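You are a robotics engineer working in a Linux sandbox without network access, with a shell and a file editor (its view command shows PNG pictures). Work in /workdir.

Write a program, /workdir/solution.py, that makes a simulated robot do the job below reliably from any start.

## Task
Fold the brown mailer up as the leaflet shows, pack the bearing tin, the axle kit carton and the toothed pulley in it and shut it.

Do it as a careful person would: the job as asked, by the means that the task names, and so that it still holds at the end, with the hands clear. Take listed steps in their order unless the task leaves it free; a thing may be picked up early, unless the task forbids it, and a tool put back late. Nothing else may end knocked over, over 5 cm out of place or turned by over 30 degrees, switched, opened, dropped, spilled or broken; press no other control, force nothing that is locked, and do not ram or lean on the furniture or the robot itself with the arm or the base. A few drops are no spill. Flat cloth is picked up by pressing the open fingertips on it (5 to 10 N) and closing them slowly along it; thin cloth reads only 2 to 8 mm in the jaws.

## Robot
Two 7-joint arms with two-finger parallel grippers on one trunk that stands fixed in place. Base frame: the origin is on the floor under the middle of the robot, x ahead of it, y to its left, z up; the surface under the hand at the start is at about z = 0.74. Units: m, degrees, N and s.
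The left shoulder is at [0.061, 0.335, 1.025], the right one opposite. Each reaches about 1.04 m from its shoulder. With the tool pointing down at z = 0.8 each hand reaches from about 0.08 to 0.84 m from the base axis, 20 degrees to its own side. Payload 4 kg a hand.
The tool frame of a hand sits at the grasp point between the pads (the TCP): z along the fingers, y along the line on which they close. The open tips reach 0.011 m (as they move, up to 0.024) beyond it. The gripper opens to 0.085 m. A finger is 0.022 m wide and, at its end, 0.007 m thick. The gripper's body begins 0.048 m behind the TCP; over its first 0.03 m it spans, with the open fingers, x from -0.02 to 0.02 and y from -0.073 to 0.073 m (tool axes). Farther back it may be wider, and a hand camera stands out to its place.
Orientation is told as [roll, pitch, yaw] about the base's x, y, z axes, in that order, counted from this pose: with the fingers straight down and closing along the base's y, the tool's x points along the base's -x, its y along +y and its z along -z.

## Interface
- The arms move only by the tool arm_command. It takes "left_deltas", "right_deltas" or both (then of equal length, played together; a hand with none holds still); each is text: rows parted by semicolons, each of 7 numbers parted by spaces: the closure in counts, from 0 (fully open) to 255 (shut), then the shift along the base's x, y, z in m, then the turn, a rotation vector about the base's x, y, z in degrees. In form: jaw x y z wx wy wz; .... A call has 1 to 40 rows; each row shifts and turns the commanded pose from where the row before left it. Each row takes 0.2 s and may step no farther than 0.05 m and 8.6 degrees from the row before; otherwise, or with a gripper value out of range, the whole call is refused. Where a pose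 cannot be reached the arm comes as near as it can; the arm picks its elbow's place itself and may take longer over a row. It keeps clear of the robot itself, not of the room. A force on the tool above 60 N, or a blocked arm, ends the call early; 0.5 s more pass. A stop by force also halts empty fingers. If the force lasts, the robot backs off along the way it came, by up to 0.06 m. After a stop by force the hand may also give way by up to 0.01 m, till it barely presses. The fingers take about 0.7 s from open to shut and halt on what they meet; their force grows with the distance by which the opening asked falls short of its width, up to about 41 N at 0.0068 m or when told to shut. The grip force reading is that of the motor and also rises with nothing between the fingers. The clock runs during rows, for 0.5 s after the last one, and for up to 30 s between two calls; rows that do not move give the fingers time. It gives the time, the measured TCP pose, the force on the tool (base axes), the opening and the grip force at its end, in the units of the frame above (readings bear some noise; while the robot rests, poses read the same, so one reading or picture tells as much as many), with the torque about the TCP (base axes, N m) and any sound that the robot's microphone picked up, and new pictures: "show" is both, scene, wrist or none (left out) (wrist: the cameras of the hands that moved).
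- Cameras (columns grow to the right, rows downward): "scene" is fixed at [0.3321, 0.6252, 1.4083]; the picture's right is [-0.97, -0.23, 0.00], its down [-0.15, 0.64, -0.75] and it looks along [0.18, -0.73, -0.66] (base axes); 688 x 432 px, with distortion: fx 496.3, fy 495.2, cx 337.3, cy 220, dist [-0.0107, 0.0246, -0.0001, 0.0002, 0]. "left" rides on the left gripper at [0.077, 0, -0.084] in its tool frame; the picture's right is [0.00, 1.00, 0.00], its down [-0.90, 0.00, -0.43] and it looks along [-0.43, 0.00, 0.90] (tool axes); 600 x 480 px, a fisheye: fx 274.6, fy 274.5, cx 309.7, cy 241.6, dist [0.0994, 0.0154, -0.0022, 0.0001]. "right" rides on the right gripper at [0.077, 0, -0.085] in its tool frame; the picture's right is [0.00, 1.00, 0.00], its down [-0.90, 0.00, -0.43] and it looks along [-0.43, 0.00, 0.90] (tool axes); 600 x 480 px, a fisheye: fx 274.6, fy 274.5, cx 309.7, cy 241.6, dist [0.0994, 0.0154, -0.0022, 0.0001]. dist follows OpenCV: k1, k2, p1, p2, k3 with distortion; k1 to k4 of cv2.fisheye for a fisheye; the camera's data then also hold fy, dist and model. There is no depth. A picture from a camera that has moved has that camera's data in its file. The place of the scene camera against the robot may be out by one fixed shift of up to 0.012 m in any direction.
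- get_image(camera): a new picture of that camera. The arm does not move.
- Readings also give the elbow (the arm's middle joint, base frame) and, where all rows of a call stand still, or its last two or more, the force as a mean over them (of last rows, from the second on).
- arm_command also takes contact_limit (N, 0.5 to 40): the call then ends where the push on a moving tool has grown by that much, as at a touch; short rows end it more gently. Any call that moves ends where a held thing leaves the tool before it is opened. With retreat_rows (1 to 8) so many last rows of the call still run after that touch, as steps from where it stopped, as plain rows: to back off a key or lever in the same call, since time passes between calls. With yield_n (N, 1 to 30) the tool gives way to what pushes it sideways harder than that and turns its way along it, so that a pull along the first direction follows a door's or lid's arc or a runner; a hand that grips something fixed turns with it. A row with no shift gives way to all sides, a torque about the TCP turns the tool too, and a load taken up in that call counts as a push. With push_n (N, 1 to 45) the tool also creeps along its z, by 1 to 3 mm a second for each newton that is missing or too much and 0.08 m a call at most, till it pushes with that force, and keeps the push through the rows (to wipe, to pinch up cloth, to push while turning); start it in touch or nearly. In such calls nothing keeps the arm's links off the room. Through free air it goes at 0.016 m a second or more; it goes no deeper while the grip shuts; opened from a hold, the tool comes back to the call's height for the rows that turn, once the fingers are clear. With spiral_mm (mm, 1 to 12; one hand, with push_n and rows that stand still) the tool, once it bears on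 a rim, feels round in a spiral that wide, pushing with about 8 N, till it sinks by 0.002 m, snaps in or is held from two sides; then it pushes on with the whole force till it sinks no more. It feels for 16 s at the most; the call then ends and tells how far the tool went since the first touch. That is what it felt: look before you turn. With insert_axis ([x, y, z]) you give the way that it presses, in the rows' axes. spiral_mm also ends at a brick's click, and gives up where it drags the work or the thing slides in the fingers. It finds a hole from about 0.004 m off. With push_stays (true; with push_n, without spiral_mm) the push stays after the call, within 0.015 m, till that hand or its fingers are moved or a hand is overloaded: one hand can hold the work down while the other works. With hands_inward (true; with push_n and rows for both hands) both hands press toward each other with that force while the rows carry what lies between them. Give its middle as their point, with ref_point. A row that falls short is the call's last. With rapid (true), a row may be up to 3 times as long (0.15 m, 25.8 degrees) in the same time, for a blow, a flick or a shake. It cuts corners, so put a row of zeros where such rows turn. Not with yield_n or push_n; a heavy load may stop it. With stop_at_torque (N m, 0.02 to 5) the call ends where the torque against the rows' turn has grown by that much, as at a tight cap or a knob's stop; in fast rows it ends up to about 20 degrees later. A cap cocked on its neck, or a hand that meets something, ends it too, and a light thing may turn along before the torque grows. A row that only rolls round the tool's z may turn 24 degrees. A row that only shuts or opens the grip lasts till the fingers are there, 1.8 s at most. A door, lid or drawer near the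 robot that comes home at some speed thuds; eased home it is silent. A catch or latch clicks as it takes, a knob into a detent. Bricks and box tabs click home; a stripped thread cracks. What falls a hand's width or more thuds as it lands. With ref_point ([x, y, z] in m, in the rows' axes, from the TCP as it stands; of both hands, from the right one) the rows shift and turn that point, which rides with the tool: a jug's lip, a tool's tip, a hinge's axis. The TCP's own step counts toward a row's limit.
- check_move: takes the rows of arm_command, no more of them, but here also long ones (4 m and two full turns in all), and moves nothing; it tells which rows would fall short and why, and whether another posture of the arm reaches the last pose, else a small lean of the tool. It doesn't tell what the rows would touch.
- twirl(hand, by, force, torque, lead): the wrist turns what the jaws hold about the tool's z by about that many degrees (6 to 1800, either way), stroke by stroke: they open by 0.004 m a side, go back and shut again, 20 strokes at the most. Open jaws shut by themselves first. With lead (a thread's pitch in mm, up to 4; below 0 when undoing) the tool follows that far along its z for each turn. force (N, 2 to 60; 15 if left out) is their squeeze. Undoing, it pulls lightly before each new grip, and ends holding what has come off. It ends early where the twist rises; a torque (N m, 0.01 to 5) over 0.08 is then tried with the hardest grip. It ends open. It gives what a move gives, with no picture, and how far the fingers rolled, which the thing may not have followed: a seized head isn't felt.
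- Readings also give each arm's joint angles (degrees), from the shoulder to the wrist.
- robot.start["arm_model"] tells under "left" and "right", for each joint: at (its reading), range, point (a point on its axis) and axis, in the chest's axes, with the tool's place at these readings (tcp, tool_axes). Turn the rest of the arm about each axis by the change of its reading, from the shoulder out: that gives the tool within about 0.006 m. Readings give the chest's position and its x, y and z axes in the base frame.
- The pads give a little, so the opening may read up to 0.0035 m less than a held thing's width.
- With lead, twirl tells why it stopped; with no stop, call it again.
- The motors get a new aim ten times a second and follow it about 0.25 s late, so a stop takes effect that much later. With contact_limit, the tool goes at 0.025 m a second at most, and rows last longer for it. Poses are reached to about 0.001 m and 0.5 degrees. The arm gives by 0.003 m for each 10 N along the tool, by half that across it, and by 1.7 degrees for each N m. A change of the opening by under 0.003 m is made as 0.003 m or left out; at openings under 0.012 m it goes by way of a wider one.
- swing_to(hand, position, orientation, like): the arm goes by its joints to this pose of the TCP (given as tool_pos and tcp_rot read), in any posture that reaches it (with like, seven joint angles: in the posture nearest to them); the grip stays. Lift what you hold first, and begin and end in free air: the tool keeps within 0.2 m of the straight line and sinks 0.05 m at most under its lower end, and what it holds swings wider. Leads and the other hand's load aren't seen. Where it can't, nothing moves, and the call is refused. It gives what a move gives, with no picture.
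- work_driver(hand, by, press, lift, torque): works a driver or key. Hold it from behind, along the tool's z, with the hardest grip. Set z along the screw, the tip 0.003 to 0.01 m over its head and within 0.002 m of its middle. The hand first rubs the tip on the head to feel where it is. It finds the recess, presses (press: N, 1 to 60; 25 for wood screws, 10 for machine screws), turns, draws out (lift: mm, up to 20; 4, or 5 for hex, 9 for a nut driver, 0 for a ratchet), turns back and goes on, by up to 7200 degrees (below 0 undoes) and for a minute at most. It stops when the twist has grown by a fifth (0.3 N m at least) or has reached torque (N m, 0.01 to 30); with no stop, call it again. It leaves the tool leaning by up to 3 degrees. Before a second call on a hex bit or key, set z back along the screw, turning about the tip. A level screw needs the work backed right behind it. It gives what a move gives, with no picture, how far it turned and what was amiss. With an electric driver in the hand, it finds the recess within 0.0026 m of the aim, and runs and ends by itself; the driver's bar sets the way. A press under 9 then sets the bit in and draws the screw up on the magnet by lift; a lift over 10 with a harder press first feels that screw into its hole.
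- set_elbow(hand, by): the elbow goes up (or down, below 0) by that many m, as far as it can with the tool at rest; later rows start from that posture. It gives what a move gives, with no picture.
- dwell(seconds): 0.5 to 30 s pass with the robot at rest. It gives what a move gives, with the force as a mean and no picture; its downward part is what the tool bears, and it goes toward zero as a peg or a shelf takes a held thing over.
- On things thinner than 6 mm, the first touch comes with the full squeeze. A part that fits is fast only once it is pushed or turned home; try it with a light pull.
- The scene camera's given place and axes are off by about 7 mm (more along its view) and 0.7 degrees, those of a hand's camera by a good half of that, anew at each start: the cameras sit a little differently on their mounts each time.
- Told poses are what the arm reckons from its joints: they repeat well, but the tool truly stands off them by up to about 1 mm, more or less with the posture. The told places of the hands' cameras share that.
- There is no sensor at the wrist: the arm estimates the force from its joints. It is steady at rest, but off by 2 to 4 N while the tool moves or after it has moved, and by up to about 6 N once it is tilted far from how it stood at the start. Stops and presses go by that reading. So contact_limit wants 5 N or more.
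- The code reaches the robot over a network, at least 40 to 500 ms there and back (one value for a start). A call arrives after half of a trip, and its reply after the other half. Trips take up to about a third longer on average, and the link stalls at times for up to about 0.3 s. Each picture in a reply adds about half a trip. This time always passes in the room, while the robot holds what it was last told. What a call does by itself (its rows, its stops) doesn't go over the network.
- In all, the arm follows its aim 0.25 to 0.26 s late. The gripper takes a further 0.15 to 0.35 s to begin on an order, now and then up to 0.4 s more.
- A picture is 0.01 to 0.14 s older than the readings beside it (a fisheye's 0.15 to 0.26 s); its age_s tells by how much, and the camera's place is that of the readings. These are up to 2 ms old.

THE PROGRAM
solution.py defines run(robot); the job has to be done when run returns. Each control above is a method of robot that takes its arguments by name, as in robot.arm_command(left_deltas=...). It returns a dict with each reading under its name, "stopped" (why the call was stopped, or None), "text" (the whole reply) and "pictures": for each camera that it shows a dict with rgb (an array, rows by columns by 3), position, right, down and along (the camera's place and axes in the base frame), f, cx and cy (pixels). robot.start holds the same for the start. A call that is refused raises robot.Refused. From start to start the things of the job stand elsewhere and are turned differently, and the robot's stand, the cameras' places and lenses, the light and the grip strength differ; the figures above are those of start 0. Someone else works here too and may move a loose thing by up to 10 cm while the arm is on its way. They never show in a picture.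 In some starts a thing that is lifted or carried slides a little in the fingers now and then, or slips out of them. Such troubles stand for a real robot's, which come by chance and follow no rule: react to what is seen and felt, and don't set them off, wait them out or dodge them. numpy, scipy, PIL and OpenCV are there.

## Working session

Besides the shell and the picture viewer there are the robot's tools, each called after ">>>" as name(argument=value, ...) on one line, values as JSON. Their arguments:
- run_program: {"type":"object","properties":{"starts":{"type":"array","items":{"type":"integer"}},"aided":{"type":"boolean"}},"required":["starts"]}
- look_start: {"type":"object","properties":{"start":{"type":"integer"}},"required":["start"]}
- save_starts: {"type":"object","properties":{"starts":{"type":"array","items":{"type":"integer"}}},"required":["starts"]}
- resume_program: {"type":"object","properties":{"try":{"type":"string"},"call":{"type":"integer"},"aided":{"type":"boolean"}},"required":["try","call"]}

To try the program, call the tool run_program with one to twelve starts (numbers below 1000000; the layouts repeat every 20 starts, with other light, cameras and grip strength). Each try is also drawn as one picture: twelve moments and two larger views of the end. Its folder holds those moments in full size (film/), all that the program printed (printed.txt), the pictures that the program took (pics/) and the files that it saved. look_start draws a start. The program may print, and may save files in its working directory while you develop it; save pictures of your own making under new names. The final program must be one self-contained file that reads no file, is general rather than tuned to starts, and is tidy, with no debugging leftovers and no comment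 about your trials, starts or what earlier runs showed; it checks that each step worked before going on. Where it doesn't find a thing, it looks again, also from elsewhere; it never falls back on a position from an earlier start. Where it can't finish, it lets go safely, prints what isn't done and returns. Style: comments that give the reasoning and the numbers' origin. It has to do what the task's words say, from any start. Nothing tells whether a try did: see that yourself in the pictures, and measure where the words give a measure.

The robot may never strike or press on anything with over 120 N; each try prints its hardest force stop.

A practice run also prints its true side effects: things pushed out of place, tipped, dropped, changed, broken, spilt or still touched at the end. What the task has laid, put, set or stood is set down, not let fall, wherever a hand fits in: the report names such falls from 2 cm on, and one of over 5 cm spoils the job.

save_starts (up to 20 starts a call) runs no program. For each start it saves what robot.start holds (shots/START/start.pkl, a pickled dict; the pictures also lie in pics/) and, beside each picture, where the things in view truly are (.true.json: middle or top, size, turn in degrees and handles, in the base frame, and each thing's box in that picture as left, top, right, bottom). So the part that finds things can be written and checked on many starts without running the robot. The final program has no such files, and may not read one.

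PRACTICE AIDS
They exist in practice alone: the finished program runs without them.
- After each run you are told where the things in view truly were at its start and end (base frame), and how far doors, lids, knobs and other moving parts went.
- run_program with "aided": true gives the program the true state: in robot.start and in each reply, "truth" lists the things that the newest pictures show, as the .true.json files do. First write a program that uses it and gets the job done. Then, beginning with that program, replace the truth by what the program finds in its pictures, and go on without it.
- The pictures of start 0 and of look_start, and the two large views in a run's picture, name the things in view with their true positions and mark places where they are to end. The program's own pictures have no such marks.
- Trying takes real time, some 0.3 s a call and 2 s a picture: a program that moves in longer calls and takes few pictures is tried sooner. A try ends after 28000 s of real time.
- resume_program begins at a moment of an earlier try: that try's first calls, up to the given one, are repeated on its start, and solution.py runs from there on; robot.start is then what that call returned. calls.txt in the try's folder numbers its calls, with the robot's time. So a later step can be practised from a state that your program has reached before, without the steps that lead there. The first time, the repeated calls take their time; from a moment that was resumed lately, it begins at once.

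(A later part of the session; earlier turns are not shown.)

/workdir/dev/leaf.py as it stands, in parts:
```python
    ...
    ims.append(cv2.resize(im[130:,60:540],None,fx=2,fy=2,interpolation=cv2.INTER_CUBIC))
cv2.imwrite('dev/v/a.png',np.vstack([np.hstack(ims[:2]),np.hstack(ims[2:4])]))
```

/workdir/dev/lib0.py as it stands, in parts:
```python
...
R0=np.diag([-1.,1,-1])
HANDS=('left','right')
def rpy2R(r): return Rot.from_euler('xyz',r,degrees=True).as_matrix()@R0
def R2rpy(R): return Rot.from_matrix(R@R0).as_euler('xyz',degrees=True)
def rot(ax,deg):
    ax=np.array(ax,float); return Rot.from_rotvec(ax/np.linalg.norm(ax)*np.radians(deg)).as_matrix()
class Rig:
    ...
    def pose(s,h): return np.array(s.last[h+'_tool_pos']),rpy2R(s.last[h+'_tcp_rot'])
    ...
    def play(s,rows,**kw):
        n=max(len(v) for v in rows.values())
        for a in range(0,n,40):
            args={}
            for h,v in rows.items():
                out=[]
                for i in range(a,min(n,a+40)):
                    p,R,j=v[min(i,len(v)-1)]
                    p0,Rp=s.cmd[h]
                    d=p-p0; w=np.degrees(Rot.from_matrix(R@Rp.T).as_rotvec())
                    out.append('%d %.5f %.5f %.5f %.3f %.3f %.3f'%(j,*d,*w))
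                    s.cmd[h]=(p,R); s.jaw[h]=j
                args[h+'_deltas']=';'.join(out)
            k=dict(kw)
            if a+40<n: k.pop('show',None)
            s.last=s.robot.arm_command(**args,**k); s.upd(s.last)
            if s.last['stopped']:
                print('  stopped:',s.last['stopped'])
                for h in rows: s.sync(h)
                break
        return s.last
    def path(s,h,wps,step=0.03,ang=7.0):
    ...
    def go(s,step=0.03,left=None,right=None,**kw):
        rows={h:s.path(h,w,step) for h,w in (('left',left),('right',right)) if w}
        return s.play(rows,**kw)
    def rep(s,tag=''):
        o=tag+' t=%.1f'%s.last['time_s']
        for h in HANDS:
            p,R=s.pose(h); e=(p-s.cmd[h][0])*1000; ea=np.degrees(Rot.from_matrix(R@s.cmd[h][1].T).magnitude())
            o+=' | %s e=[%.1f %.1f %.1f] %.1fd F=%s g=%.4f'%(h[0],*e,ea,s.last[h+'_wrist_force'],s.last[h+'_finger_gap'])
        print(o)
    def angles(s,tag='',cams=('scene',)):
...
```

>>> run_program(starts=[10], aided=true)

```text
start 10: the program ran to its end; ended at 31 s after 24 calls; force stops 0; side effects: spares mailer is still touched; picture: runs/006_start10/film.png
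truly, at the start (base frame, m): brown mailer middle [0.463, 0.014, 0.741], turned -86.0 degrees; bearing tin middle [0.413, 0.363, 0.748], turned -91.0 degrees; brown mailer inside top [0.467, 0.015, 0.743], turned -86.0 degrees; axle kit carton middle [0.435, -0.304, 0.748], turned -79.0 degrees; toothed pulley middle [0.547, -0.26, 0.748], turned -85.0 degrees; brown mailer right inner wall middle [0.477, -0.183, 0.741], turned to 0.0 degrees (shut 90.0, open 0.0); brown mailer right wall top middle [0.474, -0.146, 0.741], turned to 0.0 degrees (shut 90.0, open 0.0); brown mailer left inner wall middle [0.448, 0.212, 0.741], turned to 0.0 degrees (shut 90.0, open 0.0); brown mailer right outer wall middle [0.472, -0.108, 0.741], turned to -0.0 degrees (shut 90.0, open 0.0); brown mailer left wall top middle [0.451, 0.175, 0.741], turned to 0.0 degrees (shut 90.0, open 0.0); brown mailer left outer wall middle [0.454, 0.137, 0.741], turned to -0.0 degrees (shut 90.0, open 0.0); brown mailer left back ear middle [0.544, 0.131, 0.741], turned to 0.0 degrees (shut 90.0, open 0.0); brown mailer right front ear middle [0.381, -0.102, 0.741], turned to -0.0 degrees (shut 90.0, open 0.0); brown mailer right back ear middle [0.56, -0.089, 0.741], turned to 0.0 degrees (shut 90.0, open 0.0); brown mailer left lid wing middle [0.635, 0.13, 0.741], turned to 0.0 degrees (shut 90.0, open 0.0); brown mailer left front ear middle [0.365, 0.117, 0.741], turned to -0.0 degrees (shut 90.0, open 0.0)
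truly, at the end (base frame, m): brown mailer middle [0.463, 0.014, 0.741], turned -86.0 degrees; bearing tin middle [0.413, 0.363, 0.748], turned -91.0 degrees; brown mailer inside top [0.467, 0.014, 0.743], turned -86.0 degrees; axle kit carton middle [0.435, -0.304, 0.748], turned -79.0 degrees; toothed pulley middle [0.547, -0.26, 0.748], turned -85.0 degrees; brown mailer back wall middle [0.554, 0.021, 0.741], turned to 0.0 degrees (shut 90.0, open 0.0); brown mailer front wall middle [0.374, 0.007, 0.752], turned to 17.5 degrees (shut 90.0, open 0.0); brown mailer right back ear middle [0.561, -0.089, 0.742], turned to 0.0 degrees (shut 90.0, open 0.0); brown mailer left back ear middle [0.544, 0.131, 0.742], turned to 0.1 degrees (shut 90.0, open 0.0); brown mailer right outer wall middle [0.473, -0.109, 0.742], turned to 0.6 degrees (shut 90.0, open 0.0); brown mailer left outer wall middle [0.454, 0.137, 0.742], turned to 0.7 degrees (shut 90.0, open 0.0); brown mailer right front ear middle [0.384, -0.103, 0.751], turned to -0.0 degrees (shut 90.0, open 0.0); brown mailer lid middle [0.643, 0.028, 0.742], turned to -0.0 degrees (shut 90.0, open 0.0); brown mailer right wall top middle [0.476, -0.146, 0.742], turned to -0.0 degrees (shut 90.0, open 0.0); brown mailer left wall top middle [0.451, 0.174, 0.742], turned to -0.0 degrees (shut 90.0, open 0.0); brown mailer left front ear middle [0.367, 0.117, 0.751], turned to -0.0 degrees (shut 90.0, open 0.0)
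truly, parts that move: brown mailer right inner wall turns from 90 (shut) to 0 (open) degrees: 0 at the start, 0 to 0 on the way, 0 at the end; brown mailer right wall top turns from 90 (shut) to 0 (open) degrees: 0 at the start, 0 to 0 on the way, -0 at the end; brown mailer left inner wall turns from 90 (shut) to 0 (open) degrees: 0 at the start, 0 to 0 on the way, 0 at the end; brown mailer right outer wall turns from 90 (shut) to 0 (open) degrees: -0 at the start, -0 to 0.7 on the way, 0.6 at the end; brown mailer left wall top turns from 90 (shut) to 0 (open) degrees: 0 at the start, 0 to 0 on the way, -0 at the end; brown mailer left outer wall turns from 90 (shut) to 0 (open) degrees: -0 at the start, -0 to 0.8 on the way, 0.7 at the end; brown mailer left back ear turns from 90 (shut) to 0 (open) degrees: 0 at the start, 0 to 0.1 on the way, 0.1 at the end; brown mailer right front ear turns from 90 (shut) to 0 (open) degrees: -0 at the start, -0 to -0 on the way, -0 at the end
hold t=4.5 | l e=[-1.9 -0.4 -6.3] 0.9d F=[0.4, 3.7, 19.8] g=0.0855 | r e=[-0.0 -0.0 -0.2] 0.2d F=[1.1, -0.6, -0.9] g=0.0000
[ 0.2 38.3  5.6]
  stopped: stopped in row 7 (right hand): the force on the tool changed by as much as was asked; the commanded pose now lies on the row's line, as far along as the tool got
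r touch t=8.7 | l e=[-1.9 -0.5 -6.3] 1.0d F=[1.5, 2.6, 19.4] g=0.0855 | r e=[0.0 0.0 0.0] 0.0d F=[0.1, -0.9, -0.4] g=0.0000
[  24.6 -145.8   -0.3]
  stopped: stopped in row 12 (right hand): the force on the tool changed by as much as was asked; the commanded pose now lies on the row's line, as far along as the tool got
r edge t=11.9 | l e=[-1.9 -0.5 -6.3] 1.0d F=[1.4, 2.5, 19.4] g=0.0855 | r e=[0.0 0.0 0.0] 0.0d F=[-0.8, -0.5, -1.6] g=0.0000
[  25.5 -137.2    0.1]
press t=12.8 | l e=[-1.9 -0.5 -6.3] 1.0d F=[1.5, 2.6, 19.3] g=0.0855 | r e=[-0.9 -0.2 0.1] 0.2d F=[-1.8, -1.3, 0.3] g=0.0000
[  25.1 -137.2   -0.2]
arc 10 t=14.7 | l e=[-1.9 -0.5 -6.2] 1.0d F=[1.8, 2.4, 19.4] g=0.0855 | r e=[-1.7 -0.1 -1.5] 0.3d F=[-4.7, -1.8, -3.8] g=0.0000
 BW=2 FW=5 | M ([0.463, 0.014, 0.743], -86.0, 2)
arc 20 t=16.9 | l e=[-1.7 -0.5 -5.9] 1.0d F=[1.2, 2.9, 21.2] g=0.0855 | r e=[-4.0 -0.4 -2.1] 0.5d F=[-7.0, -1.7, -4.6] g=0.0000
 BW=4 FW=7 | M ([0.463, 0.014, 0.746], -86.0, 4)
arc 30 t=18.9 | l e=[-1.7 -0.6 -5.7] 1.0d F=[1.5, 2.9, 20.9] g=0.0855 | r e=[-7.3 -0.6 -1.6] 0.9d F=[-12.1, -2.1, -1.8] g=0.0000
 BW=6 FW=12 LOW=1 ROW=1 | M ([0.463, 0.014, 0.747], -86.0, 6)
arc 45 t=21.0 | l e=[-1.3 -0.6 -6.5] 1.1d F=[2.3, 2.1, 19.9] g=0.0855 | r e=[-3.1 -0.2 0.3] 0.3d F=[-7.4, -3.1, 0.9] g=0.0000
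 FW=43 LOW=1 | M ([0.463, 0.014, 0.741], -85.0, 0)
released FW=18 LOW=1 | M ([0.463, 0.014, 0.741], -86.0, 0)
5s FW=18 LOW=1 | M ([0.463, 0.014, 0.741], -86.0, 0)
```

```bash
cd /workdir
cat > dev/e2.py <<'E'
def run(robot):
    g=Rig(robot)
    P=np.array([0.45,-0.15,0.92])
    g.go(right=[(P,R0,0)],step=0.04)
    # left camera looks along -y, tool x up
    z=np.array([0,-np.cos(np.radians(25.5)),np.sin(np.radians(25.5))]); 
    x=np.array([0,np.sin(np.radians(25.5)),np.cos(np.radians(25.5))]); R=np.stack([x,np.cross(z,x),z],1)
    R=rot([1,0,0],51)@R
    cam=np.array([0.45,0.13,1.08])
    g.go(left=[(cam-R@[0.077,0,-0.084],rot([0,0,1],0)@R,0)],step=0.04); g.rep()
    for yaw,j in [(0,0),(0,255),(-90,255),(-90,128),(-90,0),(-180,0)]:
        g.go(right=[(P,rot([0,0,1],yaw)@R0,j)]*3); g.rep()
        r=robot.get_image(camera='left'); print(g.last['right_tool_pos'],g.last['right_tcp_rot'],g.last['right_joint angles'])
E
cat dev/lib0.py dev/e2.py > solution.py
cat > dev/cam.py <<'E'
import numpy as np, cv2, json
def project(c,P):
    P=np.asarray(P,float); d=P-np.array(c['position'])
    x,y,z=d@np.array(c['right']),d@np.array(c['down']),d@np.array(c['along'])
    k=c['dist']
    if c['model']=='fisheye':
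        r=np.hypot(x,y)+1e-12; t=np.arctan2(r,z); t2=t*t
        s=t*(1+t2*(k[0]+t2*(k[1]+t2*(k[2]+t2*k[3]))))/r
        a,b=x*s,y*s
    else:
        a,b=x/z,y/z; r2=a*a+b*b; s=1+r2*(k[0]+r2*(k[1]+r2*k[4]))
        a,b=a*s+2*k[2]*a*b+k[3]*(r2+2*a*a), b*s+k[2]*(r2+2*b*b)+2*k[3]*a*b
    return np.stack([c['f']*a+c['cx'],c['fy']*b+c['cy']],-1)
def load(p):
    c=json.load(open(p.replace('.png','.json'))); c['bgr']=cv2.imread(p); c['rgb']=c['bgr'][...,::-1].copy(); return c
def rectify(c,o,ex,ey,nx,ny):
    X,Y=np.meshgrid(np.arange(nx),np.arange(ny))
    uv=project(c,np.array(o)+X[...,None]*np.array(ex)+Y[...,None]*np.array(ey)).astype(np.float32)
    return cv2.remap(c['bgr'],uv[...,0],uv[...,1],cv2.INTER_CUBIC)
E
```

```text
(no output)
```

>>> run_program(starts=[10])

```text
start 10: the program ran to its end; ended at 23 s after 14 calls; force stops 0; side effects: none; picture: runs/007_start10/film.png
truly, at the start (base frame, m): brown mailer middle [0.463, 0.014, 0.741], turned -86.0 degrees; bearing tin middle [0.413, 0.363, 0.748], turned -91.0 degrees; brown mailer inside top [0.467, 0.015, 0.743], turned -86.0 degrees; axle kit carton middle [0.435, -0.304, 0.748], turned -79.0 degrees; toothed pulley middle [0.547, -0.26, 0.748], turned -85.0 degrees; brown mailer right inner wall middle [0.477, -0.183, 0.741], turned to 0.0 degrees (shut 90.0, open 0.0); brown mailer right wall top middle [0.474, -0.146, 0.741], turned to 0.0 degrees (shut 90.0, open 0.0); brown mailer left inner wall middle [0.448, 0.212, 0.741], turned to 0.0 degrees (shut 90.0, open 0.0); brown mailer right outer wall middle [0.472, -0.108, 0.741], turned to -0.0 degrees (shut 90.0, open 0.0); brown mailer left wall top middle [0.451, 0.175, 0.741], turned to 0.0 degrees (shut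 90.0, open 0.0); brown mailer left outer wall middle [0.454, 0.137, 0.741], turned to -0.0 degrees (shut 90.0, open 0.0); brown mailer left back ear middle [0.544, 0.131, 0.741], turned to 0.0 degrees (shut 90.0, open 0.0); brown mailer right front ear middle [0.381, -0.102, 0.741], turned to -0.0 degrees (shut 90.0, open 0.0); brown mailer right back ear middle [0.56, -0.089, 0.741], turned to 0.0 degrees (shut 90.0, open 0.0); brown mailer left lid wing middle [0.635, 0.13, 0.741], turned to 0.0 degrees (shut 90.0, open 0.0); brown mailer left front ear middle [0.365, 0.117, 0.741], turned to -0.0 degrees (shut 90.0, open 0.0)
truly, at the end (base frame, m): brown mailer middle [0.463, 0.014, 0.741], turned -86.0 degrees; bearing tin middle [0.413, 0.363, 0.748], turned -91.0 degrees; brown mailer inside top [0.467, 0.015, 0.743], turned -86.0 degrees; axle kit carton middle [0.435, -0.304, 0.748], turned -79.0 degrees; toothed pulley middle [0.547, -0.26, 0.748], turned -85.0 degrees; brown mailer right wall top middle [0.474, -0.146, 0.741], turned to 0.0 degrees (shut 90.0, open 0.0); brown mailer right inner wall middle [0.477, -0.183, 0.741], turned to 0.0 degrees (shut 90.0, open 0.0); brown mailer right outer wall middle [0.472, -0.108, 0.741], turned to -0.0 degrees (shut 90.0, open 0.0); brown mailer right front ear middle [0.381, -0.102, 0.741], turned to -0.0 degrees (shut 90.0, open 0.0); brown mailer right back ear middle [0.56, -0.089, 0.741], turned to 0.0 degrees (shut 90.0, open 0.0); brown mailer left outer wall middle [0.454, 0.137, 0.741], turned to -0.0 degrees (shut 90.0, open 0.0); brown mailer left wall top middle [0.451, 0.175, 0.741], turned to 0.0 degrees (shut 90.0, open 0.0); brown mailer left front ear middle [0.365, 0.117, 0.741], turned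 to -0.0 degrees (shut 90.0, open 0.0); brown mailer front wall middle [0.372, 0.008, 0.741], turned to 0.0 degrees (shut 90.0, open 0.0); brown mailer left back ear middle [0.544, 0.131, 0.741], turned to 0.0 degrees (shut 90.0, open 0.0); brown mailer back wall middle [0.554, 0.021, 0.741], turned to -0.0 degrees (shut 90.0, open 0.0)
truly, parts that move: brown mailer right inner wall turns from 90 (shut) to 0 (open) degrees: 0 at the start, 0 to 0 on the way, 0 at the end; brown mailer right wall top turns from 90 (shut) to 0 (open) degrees: 0 at the start, 0 to 0 on the way, 0 at the end; brown mailer left inner wall turns from 90 (shut) to 0 (open) degrees: 0 at the start, 0 to 0 on the way, 0 at the end; brown mailer right outer wall turns from 90 (shut) to 0 (open) degrees: -0 at the start, -0 to -0 on the way, -0 at the end; brown mailer left wall top turns from 90 (shut) to 0 (open) degrees: 0 at the start, 0 to 0 on the way, 0 at the end; brown mailer left outer wall turns from 90 (shut) to 0 (open) degrees: -0 at the start, -0 to -0 on the way, -0 at the end; brown mailer left back ear turns from 90 (shut) to 0 (open) degrees: 0 at the start, 0 to 0 on the way, 0 at the end; brown mailer right front ear turns from 90 (shut) to 0 (open) degrees: -0 at the start, -0 to -0 on the way, -0 at the end
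 t=5.4 | l e=[0.0 0.5 -0.7] 0.1d F=[-1.6, -0.7, -0.6] g=0.0852 | r e=[0.4 0.2 0.0] 0.2d F=[-0.6, -0.4, -3.2] g=0.0852
 t=6.8 | l e=[0.1 0.4 -0.4] 0.2d F=[-1.5, -0.6, -0.7] g=0.0852 | r e=[0.4 0.2 0.1] 0.2d F=[-0.6, -0.4, -3.2] g=0.0852
[0.4504, -0.1498, 0.9201] [0.1, 0.1, -0.2] [-8.0, 33.0, -49.4, 99.5, 28.2, 60.8, 128.8]
 t=9.8 | l e=[0.0 0.4 -0.4] 0.2d F=[-1.6, -0.6, -0.6] g=0.0852 | r e=[0.4 0.2 0.1] 0.2d F=[-0.6, -0.4, -3.3] g=0.0000
[0.4504, -0.1498, 0.9201] [0.1, 0.1, -0.2] [-8.0, 33.0, -49.4, 99.5, 28.2, 60.8, 128.8]
 t=13.9 | l e=[0.1 0.4 -0.4] 0.2d F=[-1.6, -0.7, -0.6] g=0.0852 | r e=[0.1 0.0 -0.5] 0.1d F=[0.4, 0.2, -0.9] g=0.0000
[0.4501, -0.15, 0.9195] [0.0, 0.1, -90.0] [6.4, 26.6, -25.8, 100.1, 13.5, 56.3, 52.6]
 t=16.3 | l e=[0.1 0.3 -0.4] 0.2d F=[-1.6, -0.7, -0.6] g=0.0852 | r e=[0.2 0.0 -0.4] 0.1d F=[0.5, 0.2, -0.9] g=0.0428
[0.4502, -0.15, 0.9196] [0.0, 0.1, -90.0] [6.4, 26.6, -25.8, 100.1, 13.5, 56.3, 52.6]
 t=18.7 | l e=[0.1 0.3 -0.4] 0.2d F=[-1.5, -0.7, -0.5] g=0.0852 | r e=[0.2 0.0 -0.4] 0.1d F=[0.4, 0.2, -0.9] g=0.0852
[0.4502, -0.15, 0.9196] [0.0, 0.1, -90.0] [6.4, 26.6, -25.8, 100.1, 13.5, 56.3, 52.6]
 t=22.9 | l e=[0.1 0.3 -0.4] 0.2d F=[-1.7, -0.8, -0.5] g=0.0852 | r e=[0.2 0.2 0.3] 0.1d F=[-0.3, -0.9, -2.8] g=0.0852
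[0.4502, -0.1498, 0.9203] [-0.1, 0.1, 180.0] [21.9, 24.1, -3.6, 100.7, 1.7, 55.1, -26.2]
```

```bash
cd /workdir; cat > dev/grip.py <<'E'
import sys; sys.path.insert(0,'dev')
from cam import *; import glob
f=sorted(glob.glob('runs/007_start10/pics/*left.png'))[1:]
out=[]
for i,dy in [(1,0),(2,0.012),(3,0.012),(4,0.012)]:
    c=load(f[i]); s=0.0005
    im=rectify(c,[0.45-0.12,-0.15+dy,0.92+0.26],[s,0,0],[0,0,-s],480,600)
    im=np.clip(255*(im/255.)**0.5,0,255).astype(np.uint8)
    for k in range(0,480,40): cv2.line(im,(k,0),(k,600),(0,160,0),1); cv2.putText(im,str((k-240)//2),(k+1,595),0,0.35,(0,0,255))
    for k in range(0,600,40): cv2.line(im,(0,k),(480,k),(0,160,0),1); cv2.putText(im,str((520-k)//2),(0,k-2),0,0.4,(0,0,255))
    out.append(im)
cv2.imwrite('dev/v/a.png',np.hstack(out))
E
python3 dev/grip.py
```

```text
(no output)
```

View /workdir/dev/v/a.png

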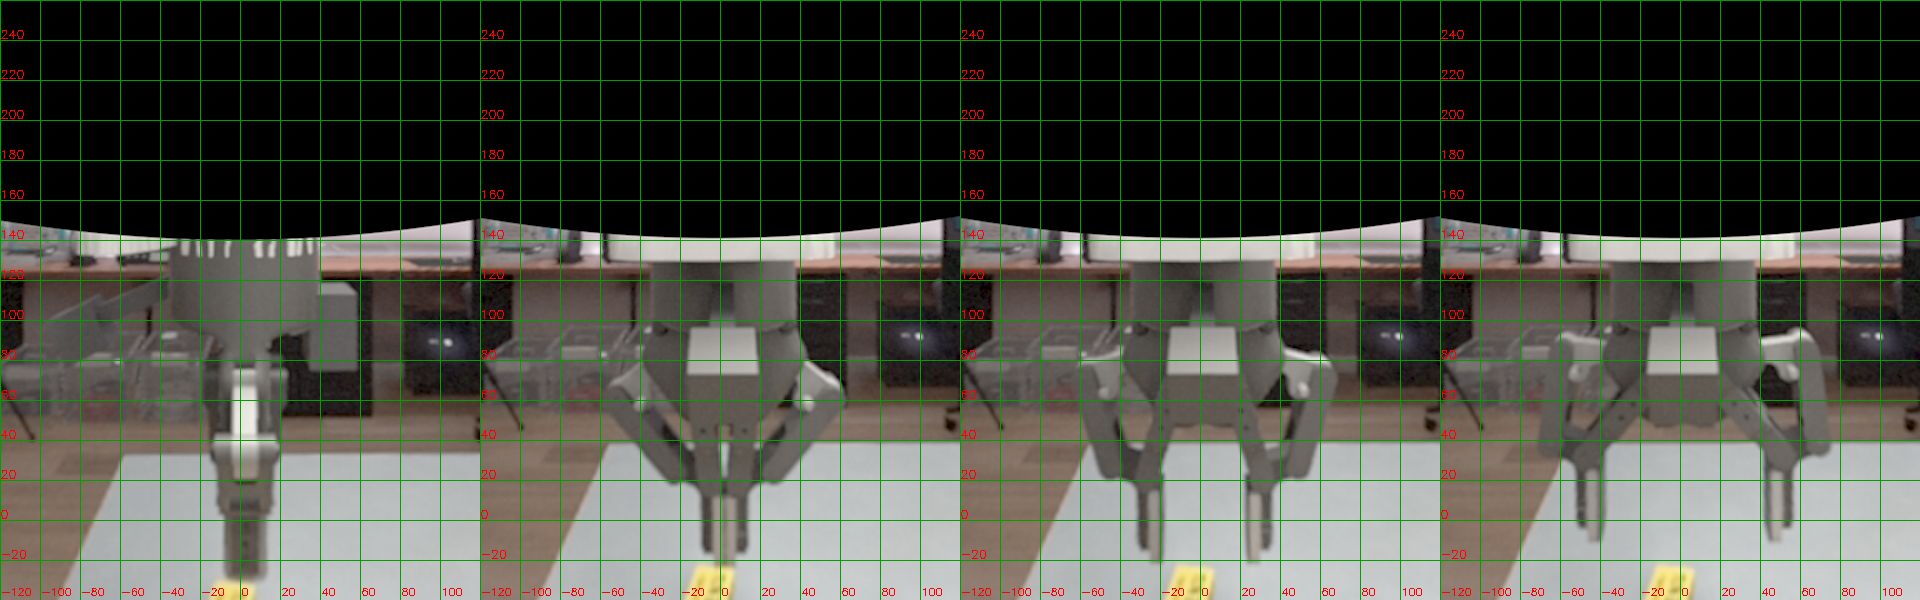

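```bash
cd /workdir
cat > dev/outl.py <<'E'
import sys; sys.path.insert(0,'dev')
from cam import *; import glob
c=load('runs/002_start10/pics/004_left.png'); c2=load('runs/002_start10/pics/002_left.png')
a=np.radians(-86); U=np.array([np.cos(a),np.sin(a),0]); V=np.array([-np.sin(a),np.cos(a),0]); C=np.array([0.463,0.014,0.743])
s=1/3000
def R(c,u0,v1,nx,ny):
    im=rectify(c,C+u0*U/1000+v1*V/1000,U*s,-V*s,nx,ny)
    for k in range(0,nx,60): cv2.line(im,(k,0),(k,8),(0,0,255),1); cv2.putText(im,str(u0+k//3),(k+1,20),0,0.4,(0,0,255))
    for k in range(0,ny,60): cv2.line(im,(0,k),(8,k),(0,0,255),1); cv2.putText(im,str(v1-k//3),(10,k+4),0,0.4,(0,0,255))
    im[::30,::30]=0
    return im
A=R(c2,-240,320,1440,540); B=R(c,-240,140,1440,840)
cv2.imwrite('dev/v/a.png',np.vstack([A,B]))
E
python3 dev/outl.py
```

```text
(no output)
```

View /workdir/dev/v/a.png

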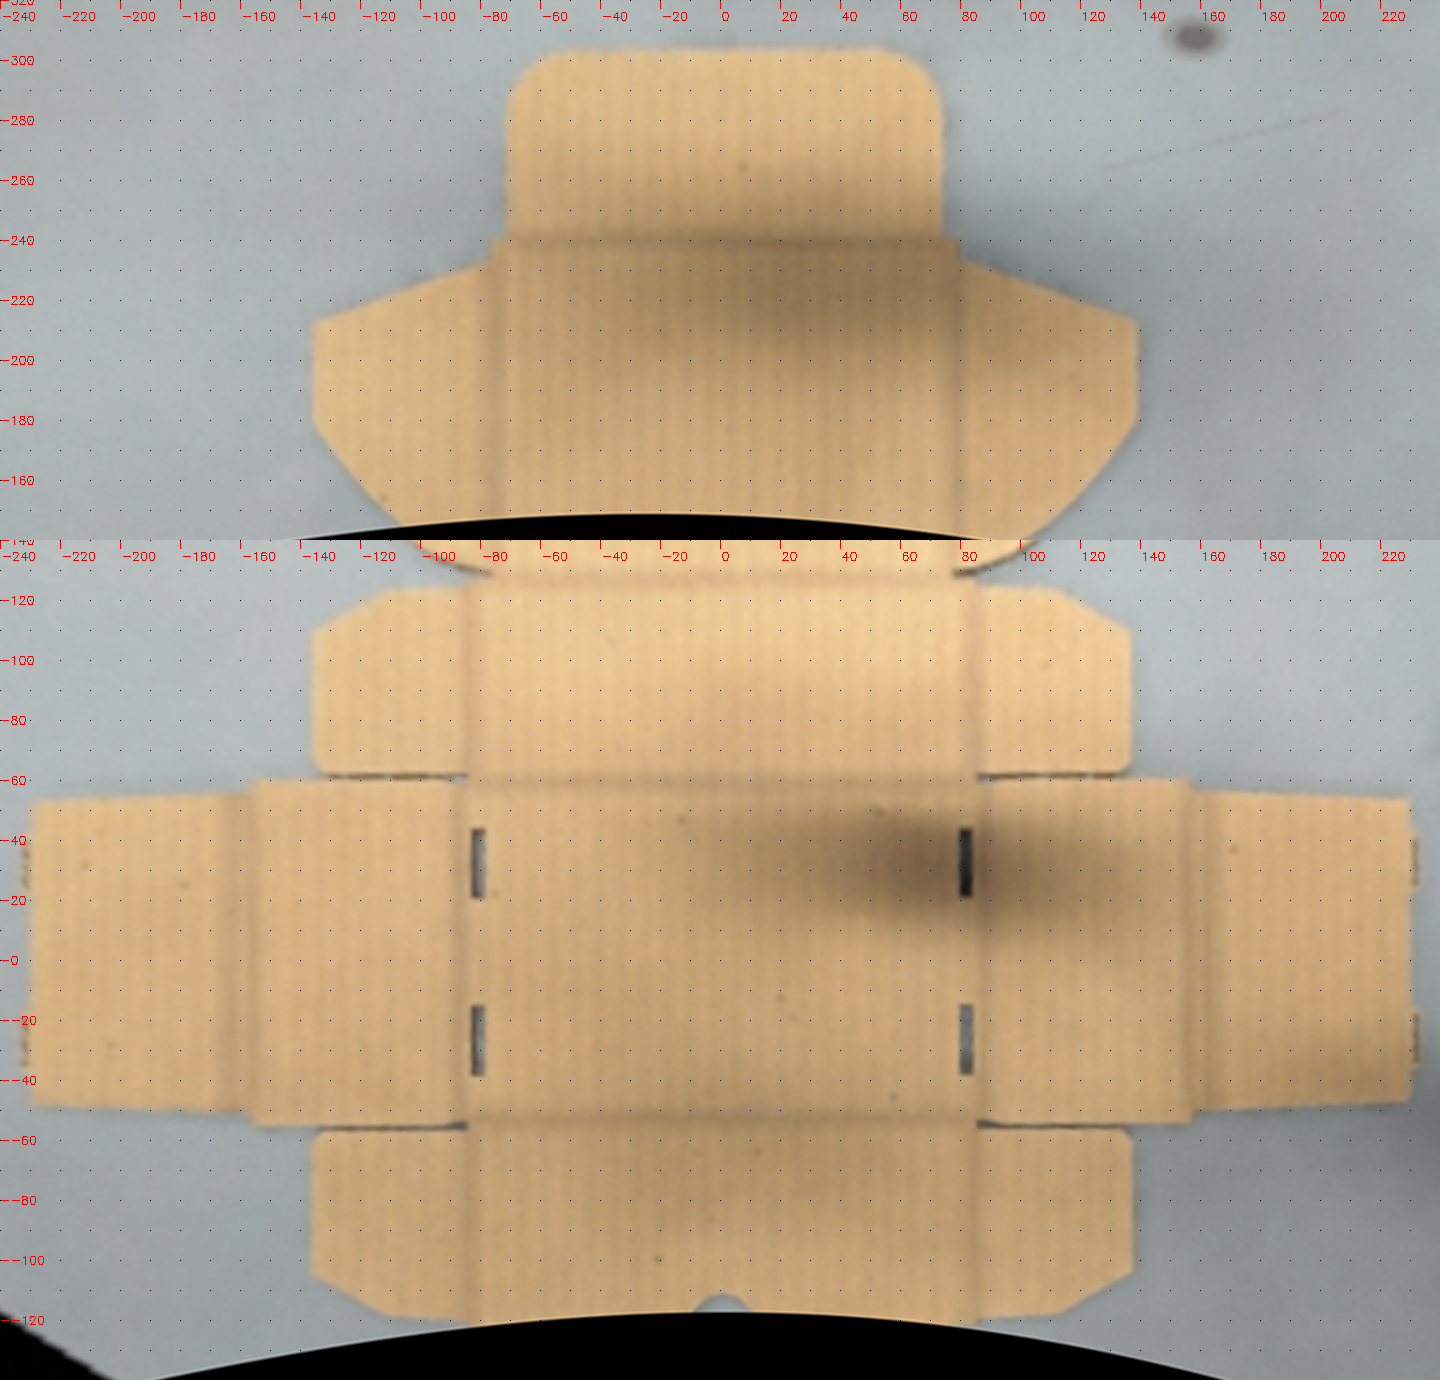

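```bash
cd /workdir
cat > dev/lib1.py <<'E'
U=np.array([1.,0,0]); V=np.array([0,1.,0]); Z=np.array([0,0,1.])
def sd(a): return np.sin(np.radians(a))
def cd(a): return np.cos(np.radians(a))
def unit(a): a=np.array(a,float); return a/np.linalg.norm(a)
def ori(cam,lean=None,deg=0):
    """fingers down, camera toward cam, then wrist leaned toward lean"""
    x=unit(cam); z=-Z; R=np.stack([x,np.cross(z,x),z],1)
    return R if lean is None else rot(np.cross(Z,lean),deg)@R
def reach(gap): return 11+np.sqrt(57.2**2-(37.6-(85-gap)/2)**2)-43.1-0.9*(1-gap/85)
def jaw(gap): return int(np.clip(round(255*(1-gap/85.2)),0,255))
class Job:
    def __init__(s,robot):
        s.g=Rig(robot); s.robot=robot
    def frame(s):
        m=s.g.T['brown mailer']; s.C=np.array(m['centre'][:2]+[0.74]); s.M=rot(Z,m['yaw'])
    def look(s,tag,cams=('scene','left','right')):
        s.g.angles(tag,cams); s.frame()
    def wp(s,tip,R,gap=0,step=None):
        """waypoint: middle of the fingertips' ends at tip (mm, box frame)"""
        p=s.C+s.M@(np.array(tip,float)-R[:,2]*reach(gap))/1000
        return (p,s.M@R,jaw(gap))+((step/1000,) if step else ())
    def low(s,uv,w,R,gap=0,step=None):
        """lowest corner of the fingertips at height w"""
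        drop=11*abs(R[2,0])+(7+gap/2)*abs(R[2,1])
        return s.wp([uv[0],uv[1],w+drop],R,gap,step)
    def face(s,pt,n,R,step=None):
        """shut fingertip resting on the plane through pt, from the side n"""
        n=unit(n); off=11*abs(R[:,0]@n)+7*abs(R[:,1]@n)
        return s.wp(np.array(pt)+n*off,R,0,step)
    def tip(s,h,gap=0):
        p,R=s.g.pose(h); return (s.M.T@(p-s.C)*1000+s.M.T@R[:,2]*reach(gap)).round(1)
    def up(s,h,dz,gap=None,step=None):
        p,R=s.g.cmd[h]; return (p+Z*dz/1000,R,None if gap is None else jaw(gap))+((step/1000,) if step else ())
    def back(s,h,d,gap=None):
        p,R=s.g.cmd[h]; return (p-R[:,2]*d/1000,R,None if gap is None else jaw(gap))
    def go(s,tag=None,**kw):
        r=s.g.go(**kw)
        if tag: s.g.rep(tag)
        return r
    def turn(s,h,R):
        """waypoints that roll the hand the way its wrist allows (yaw +40..-320)"""
        p,Rc=s.g.cmd[h]
        def yaw(R):
            a=R2rpy(R)[2]; return a-360 if a>45 else a
        a,b=yaw(Rc),yaw(s.M@R)
        return [(p,rpy2R([0,0,x])) for x in np.linspace(a,b,int(abs(b-a)//90)+2)]
E
cat > dev/e3.py <<'E'
def front(J):
    g=J.g
    RH=ori(V,V,15); RP=ori(-V)
    J.go(left=J.turn('left',RH)+[J.low((0,0),80,RH,85),J.low((0,0),10,RH,85),J.low((0,0),-2,RH,85,3)],
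         right=[J.wp((120,-160,150),RP)],step=0.04,tag='hold')
    u0=25
    J.go(right=[J.wp((u0,-145,30),RP),J.wp((u0,-145,5),RP),J.wp((u0,-145,0),RP,0,2),J.wp((u0,-125.5-11+2,0),RP,0,3)],tag='edge'); print(J.tip('right'))
    def arc(a):
        tilt=np.interp(a,[30,70,115],[0,20,30]); R=ori(-V,-V,tilt)
        r=np.interp(a,[0,40,60,80,115],[67,66,62,56,54])
        d=-V*cd(a)+Z*sd(a); n=-V*sd(a)-Z*cd(a)
        e=np.array([u0,-56.5,1.5])+r*d+1.5*n     # leading lower edge of the fingertip
        return J.wp(e+11*R[:,0],R)
    for rng in [(2,5,8,12,16,20,25,30),(36,42,48,54,60),(66,72,78,84,90),(96,102,108,115)]:
        J.go(right=[arc(a) for a in rng],tag='arc%d'%rng[-1]); J.look('',('scene','left'))
    J.go(right=[arc(a) for a in (105,95,85)]+[J.wp((60,-120,100),RP)]); J.look('released')
    J.go(left=[J.up('left',150)],right=[J.wp((200,-100,200),RP)])
def back(J):
    g=J.g
    # tuck flap up
    RH=ori(-V,-V,15); RP=ori(-U,V,3)
    J.go(right=J.turn('right',RP)); 
    J.go(left=J.turn('left',RH))
    J.go(left=[J.low((0,150),120,RH,85),J.low((0,150),10,RH,85),J.low((0,150),-2,RH,85,3)],tag='hold')
    def fing(e,R,gap=85): return J.wp(np.array(e)-V*0-np.sign(R[:,1]@V)*R[:,1]*gap/2,R,gap)
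    J.go(right=[fing((150,305,150),RP),fing((30,305,50),RP),fing((30,305,5),RP),fing((30,305,0.5),RP)],tag='down');print(J.tip('right',85))
    J.look('')
def run(robot):
    J=Job(robot); J.frame()
    front(J)
    back(J)
E
cat dev/lib0.py dev/lib1.py dev/e3.py > solution.py
```

```text
(no output)
```

>>> run_program(starts=[1], aided=true)

```text
start 1: the program ran to its end; ended at 38 s after 26 calls; force stops 0; side effects: none; picture: runs/008_start1/film.png
truly, at the start (base frame, m): brown mailer middle [0.428, 0.007, 0.741], turned -82.0 degrees; bearing tin middle [0.405, 0.327, 0.748], turned -68.0 degrees; brown mailer inside top [0.432, 0.007, 0.743], turned -82.0 degrees; axle kit carton middle [0.384, -0.326, 0.748], turned -92.0 degrees; toothed pulley middle [0.452, -0.284, 0.748], turned -103.0 degrees; brown mailer left back ear middle [0.502, 0.128, 0.741], turned to 0.0 degrees (shut 90.0, open 0.0); brown mailer left lid wing middle [0.593, 0.132, 0.741], turned to 0.0 degrees (shut 90.0, open 0.0); brown mailer back wall middle [0.518, 0.019, 0.741], turned to -0.0 degrees (shut 90.0, open 0.0); brown mailer left outer wall middle [0.411, 0.129, 0.741], turned to -0.0 degrees (shut 90.0, open 0.0); brown mailer lid middle [0.606, 0.031, 0.741], turned to -0.0 degrees (shut 90.0, open 0.0); brown mailer left wall top middle [0.406, 0.166, 0.741], turned to 0.0 degrees (shut 90.0, open 0.0); brown mailer right inner wall middle [0.454, -0.19, 0.741], turned to 0.0 degrees (shut 90.0, open 0.0); brown mailer left inner wall middle [0.401, 0.203, 0.741], turned to 0.0 degrees (shut 90.0, open 0.0); brown mailer right wall top middle [0.449, -0.153, 0.741], turned to 0.0 degrees (shut 90.0, open 0.0); brown mailer tuck flap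 middle [0.691, 0.042, 0.741], turned to -0.0 degrees (shut 90.0, open 0.0); brown mailer left front ear middle [0.324, 0.104, 0.741], turned to -0.0 degrees (shut 90.0, open 0.0)
truly, at the end (base frame, m): brown mailer middle [0.43, 0.007, 0.741], turned -82.0 degrees; bearing tin middle [0.405, 0.327, 0.748], turned -68.0 degrees; brown mailer inside top [0.434, 0.008, 0.743], turned -82.0 degrees; axle kit carton middle [0.384, -0.326, 0.748], turned -92.0 degrees; toothed pulley middle [0.452, -0.284, 0.748], turned -103.0 degrees; brown mailer tuck flap middle [0.694, 0.043, 0.741], turned to 0.0 degrees (shut 90.0, open 0.0); brown mailer lid middle [0.609, 0.032, 0.742], turned to -0.0 degrees (shut 90.0, open 0.0); brown mailer left lid wing middle [0.595, 0.133, 0.742], turned to 0.0 degrees (shut 90.0, open 0.0); brown mailer right lid wing middle [0.623, -0.07, 0.742], turned to 0.0 degrees (shut 90.0, open 0.0); brown mailer back wall middle [0.52, 0.02, 0.742], turned to 0.0 degrees (shut 90.0, open 0.0); mailer leaflet middle [0.883, 0.015, 0.873], turned -91.0 degrees; brown mailer left back ear middle [0.504, 0.128, 0.742], turned to 0.0 degrees (shut 90.0, open 0.0); brown mailer right back ear middle [0.534, -0.09, 0.742], turned to 0.0 degrees (shut 90.0, open 0.0); brown mailer left outer wall middle [0.413, 0.129, 0.742], turned to 0.0 degrees (shut 90.0, open 0.0); brown mailer left wall top middle [0.408, 0.167, 0.742], turned to -0.0 degrees (shut 90.0, open 0.0); brown mailer right outer wall middle [0.447, -0.115, 0.742], turned to 0.0 degrees (shut 90.0, open 0.0)
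truly, parts that move: brown mailer left back ear turns from 90 (shut) to 0 (open) degrees: 0 at the start, 0 to 0 on the way, 0 at the end; brown mailer left lid wing turns from 90 (shut) to 0 (open) degrees: 0 at the start, 0 to 0 on the way, 0 at the end; brown mailer back wall turns from 90 (shut) to 0 (open) degrees: -0 at the start, -0 to -0 on the way, 0 at the end; brown mailer left outer wall turns from 90 (shut) to 0 (open) degrees: -0 at the start, -0 to -0 on the way, 0 at the end; brown mailer lid turns from 90 (shut) to 0 (open) degrees: -0 at the start, -0 to -0 on the way, -0 at the end; brown mailer left wall top turns from 90 (shut) to 0 (open) degrees: 0 at the start, 0 to 0 on the way, -0 at the end; brown mailer right inner wall turns from 90 (shut) to 0 (open) degrees: 0 at the start, 0 to 0 on the way, -0 at the end; brown mailer left inner wall turns from 90 (shut) to 0 (open) degrees: 0 at the start, 0 to 0 on the way, 0 at the end
hold t=3.4 | l e=[95.0 122.4 223.9] 101.1d F=[-0.8, 2.4, 2.0] g=0.0851 | r e=[-0.2 -0.3 -0.1] 0.1d F=[-1.8, 1.7, 0.5] g=0.0000
edge t=6.8 | l e=[94.7 122.2 224.1] 101.1d F=[-0.8, 2.6, 1.8] g=0.0851 | r e=[0.0 -0.0 -0.1] 0.1d F=[0.1, 1.6, 1.1] g=0.0000
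[  25.  -134.5   -0.1]
arc30 t=9.1 | l e=[94.6 122.2 224.1] 101.1d F=[-0.8, 2.7, 1.9] g=0.0851 | r e=[0.3 0.1 -0.5] 0.1d F=[-2.2, 1.5, -0.8] g=0.0000
  | M ([0.43, 0.007, 0.741], -82.0, 0)
arc60 t=11.3 | l e=[94.6 122.2 224.1] 101.1d F=[-0.9, 2.7, 2.0] g=0.0851 | r e=[-0.6 -0.4 0.1] 0.3d F=[-2.1, 0.4, -1.6] g=0.0000
  | M ([0.43, 0.007, 0.741], -82.0, 0)
arc90 t=13.5 | l e=[94.6 122.3 224.1] 101.1d F=[-1.0, 2.8, 2.2] g=0.0851 | r e=[-0.5 0.2 -0.1] 0.4d F=[-1.3, 0.5, 2.2] g=0.0000
  | M ([0.43, 0.007, 0.741], -82.0, 0)
arc115 t=15.4 | l e=[94.6 122.3 224.1] 101.1d F=[-0.9, 2.5, 2.1] g=0.0851 | r e=[-0.3 0.1 -1.0] 0.3d F=[-2.8, 2.1, -1.5] g=0.0000
  | M ([0.43, 0.007, 0.741], -82.0, 0)
released  | M ([0.43, 0.007, 0.741], -82.0, 0)
hold t=33.2 | l e=[93.1 121.6 84.9] 101.3d F=[-0.6, 0.5, -1.8] g=0.0851 | r e=[-33.3 113.5 -83.9] 0.2d F=[-1.8, -0.4, 1.8] g=0.0000
down t=37.0 | l e=[96.2 133.0 80.4] 103.4d F=[4.9, 14.1, -4.8] g=0.0851 | r e=[-10.3 18.6 49.8] 3.2d F=[-6.0, -12.2, 5.5] g=0.0845
[  9.6 255.2  52.5]
  | M ([0.43, 0.007, 0.741], -82.0, 0)
```

```bash
cd /workdir; python3 - <<'E'
s=open('dev/lib0.py').read()
s=s.replace("""            if s.last['stopped']:
                print('  stopped:',s.last['stopped'])
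""","""            extra=[l for l in s.last['text'].split('\\n') if not l.startswith(('time_s','left_','right_','chest','left joints allow','right joints allow','stopped in row'))]
            if extra: print('  >>',extra)
            far=[h for h in rows if np.linalg.norm(s.pose(h)[0]-s.cmd[h][0])>0.02]
            if far and not s.last['stopped']:
                print('FAR',far,[s.last[h+'_joint angles'] for h in HANDS],[s.last[h+'_elbow'] for h in HANDS],[s.last[h+'_tool_pos'] for h in HANDS]); raise SystemExit
            if s.last['stopped']:
                print('  stopped:',s.last['stopped'][:90])
""")
open('dev/lib0.py','w').write(s)
E
cat dev/lib0.py dev/lib1.py dev/e3.py > solution.py; cat runs/008_start1/calls.txt | head -3
```

```text
1 3.4 s arm_command
2 6.8 s arm_command
3 9.1 s arm_command
```

>>> run_program(starts=[1], aided=true)

```text
start 1: the program ran to its end; ended at 3 s after 1 calls; force stops 0; side effects: none; picture: runs/009_start1/film.png
truly, at the start (base frame, m): brown mailer middle [0.428, 0.007, 0.741], turned -82.0 degrees; bearing tin middle [0.405, 0.327, 0.748], turned -68.0 degrees; brown mailer inside top [0.432, 0.007, 0.743], turned -82.0 degrees; axle kit carton middle [0.384, -0.326, 0.748], turned -92.0 degrees; toothed pulley middle [0.452, -0.284, 0.748], turned -103.0 degrees; brown mailer left back ear middle [0.502, 0.128, 0.741], turned to 0.0 degrees (shut 90.0, open 0.0); brown mailer left lid wing middle [0.593, 0.132, 0.741], turned to 0.0 degrees (shut 90.0, open 0.0); brown mailer back wall middle [0.518, 0.019, 0.741], turned to -0.0 degrees (shut 90.0, open 0.0); brown mailer left outer wall middle [0.411, 0.129, 0.741], turned to -0.0 degrees (shut 90.0, open 0.0); brown mailer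 lid middle [0.606, 0.031, 0.741], turned to -0.0 degrees (shut 90.0, open 0.0); brown mailer left wall top middle [0.406, 0.166, 0.741], turned to 0.0 degrees (shut 90.0, open 0.0); brown mailer right inner wall middle [0.454, -0.19, 0.741], turned to 0.0 degrees (shut 90.0, open 0.0); brown mailer left inner wall middle [0.401, 0.203, 0.741], turned to 0.0 degrees (shut 90.0, open 0.0); brown mailer right wall top middle [0.449, -0.153, 0.741], turned to 0.0 degrees (shut 90.0, open 0.0); brown mailer tuck flap middle [0.691, 0.042, 0.741], turned to -0.0 degrees (shut 90.0, open 0.0); brown mailer left front ear middle [0.324, 0.104, 0.741], turned to -0.0 degrees (shut 90.0, open 0.0)
truly, at the end (base frame, m): brown mailer middle [0.428, 0.007, 0.741], turned -82.0 degrees; bearing tin middle [0.405, 0.327, 0.748], turned -68.0 degrees; brown mailer inside top [0.432, 0.007, 0.743], turned -82.0 degrees; axle kit carton middle [0.384, -0.326, 0.748], turned -92.0 degrees; toothed pulley middle [0.452, -0.284, 0.748], turned -103.0 degrees; brown mailer right front ear middle [0.354, -0.114, 0.741], turned to -0.0 degrees (shut 90.0, open 0.0); brown mailer front wall middle [0.338, -0.005, 0.741], turned to 0.0 degrees (shut 90.0, open 0.0); brown mailer right outer wall middle [0.444, -0.115, 0.741], turned to -0.0 degrees (shut 90.0, open 0.0); brown mailer left back ear middle [0.502, 0.128, 0.741], turned to 0.0 degrees (shut 90.0, open 0.0); brown mailer right wall top middle [0.449, -0.153, 0.741], turned to 0.0 degrees (shut 90.0, open 0.0); brown mailer left lid wing middle [0.593, 0.132, 0.741], turned to 0.0 degrees (shut 90.0, open 0.0); brown mailer right inner wall middle [0.454, -0.19, 0.741], turned to 0.0 degrees (shut 90.0, open 0.0); brown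 mailer back wall middle [0.518, 0.019, 0.741], turned to -0.0 degrees (shut 90.0, open 0.0); brown mailer left outer wall middle [0.411, 0.129, 0.741], turned to -0.0 degrees (shut 90.0, open 0.0); brown mailer left wall top middle [0.406, 0.166, 0.741], turned to 0.0 degrees (shut 90.0, open 0.0); brown mailer lid middle [0.606, 0.031, 0.741], turned to -0.0 degrees (shut 90.0, open 0.0)
truly, parts that move: brown mailer left back ear turns from 90 (shut) to 0 (open) degrees: 0 at the start, 0 to 0 on the way, 0 at the end; brown mailer left lid wing turns from 90 (shut) to 0 (open) degrees: 0 at the start, 0 to 0 on the way, 0 at the end; brown mailer back wall turns from 90 (shut) to 0 (open) degrees: -0 at the start, -0 to -0 on the way, -0 at the end; brown mailer left outer wall turns from 90 (shut) to 0 (open) degrees: -0 at the start, -0 to -0 on the way, -0 at the end; brown mailer lid turns from 90 (shut) to 0 (open) degrees: -0 at the start, -0 to -0 on the way, -0 at the end; brown mailer left wall top turns from 90 (shut) to 0 (open) degrees: 0 at the start, 0 to 0 on the way, 0 at the end; brown mailer right inner wall turns from 90 (shut) to 0 (open) degrees: 0 at the start, 0 to 0 on the way, 0 at the end; brown mailer left inner wall turns from 90 (shut) to 0 (open) degrees: 0 at the start, 0 to 0 on the way, 0 at the end
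  >> ['left hand out of reach, approached as far as the arm can: row 13 (row 13: joint 6, 7 at its end (1 is at the shoulder); short by 0.001 m and 6.0 degrees)']
FAR ['left'] [[-7.6, 75.8, -115.7, 78.0, 80.1, 117.5, 175.5], [-12.2, 22.4, -67.6, 122.5, 27.0, 51.5, 116.6]] [[0.461, 0.3982, 1.134], [0.21, -0.3722, 1.4161]] [[0.5262, 0.1301, 0.9754], [0.2861, -0.1344, 0.9138]]
```

```bash
cd /workdir
python3 - <<'E'
s=open('dev/lib1.py').read()
s=s.replace("a=R2rpy(R)[2]; return a-360 if a>45 else a","a=R2rpy(R)[2]; return (a-360 if a>45 else a) if h=='right' else (a+360 if a<-45 else a)")
open('dev/lib1.py','w').write(s)
E
cat dev/lib0.py dev/lib1.py dev/e3.py > solution.py
```

```text
(no output)
```

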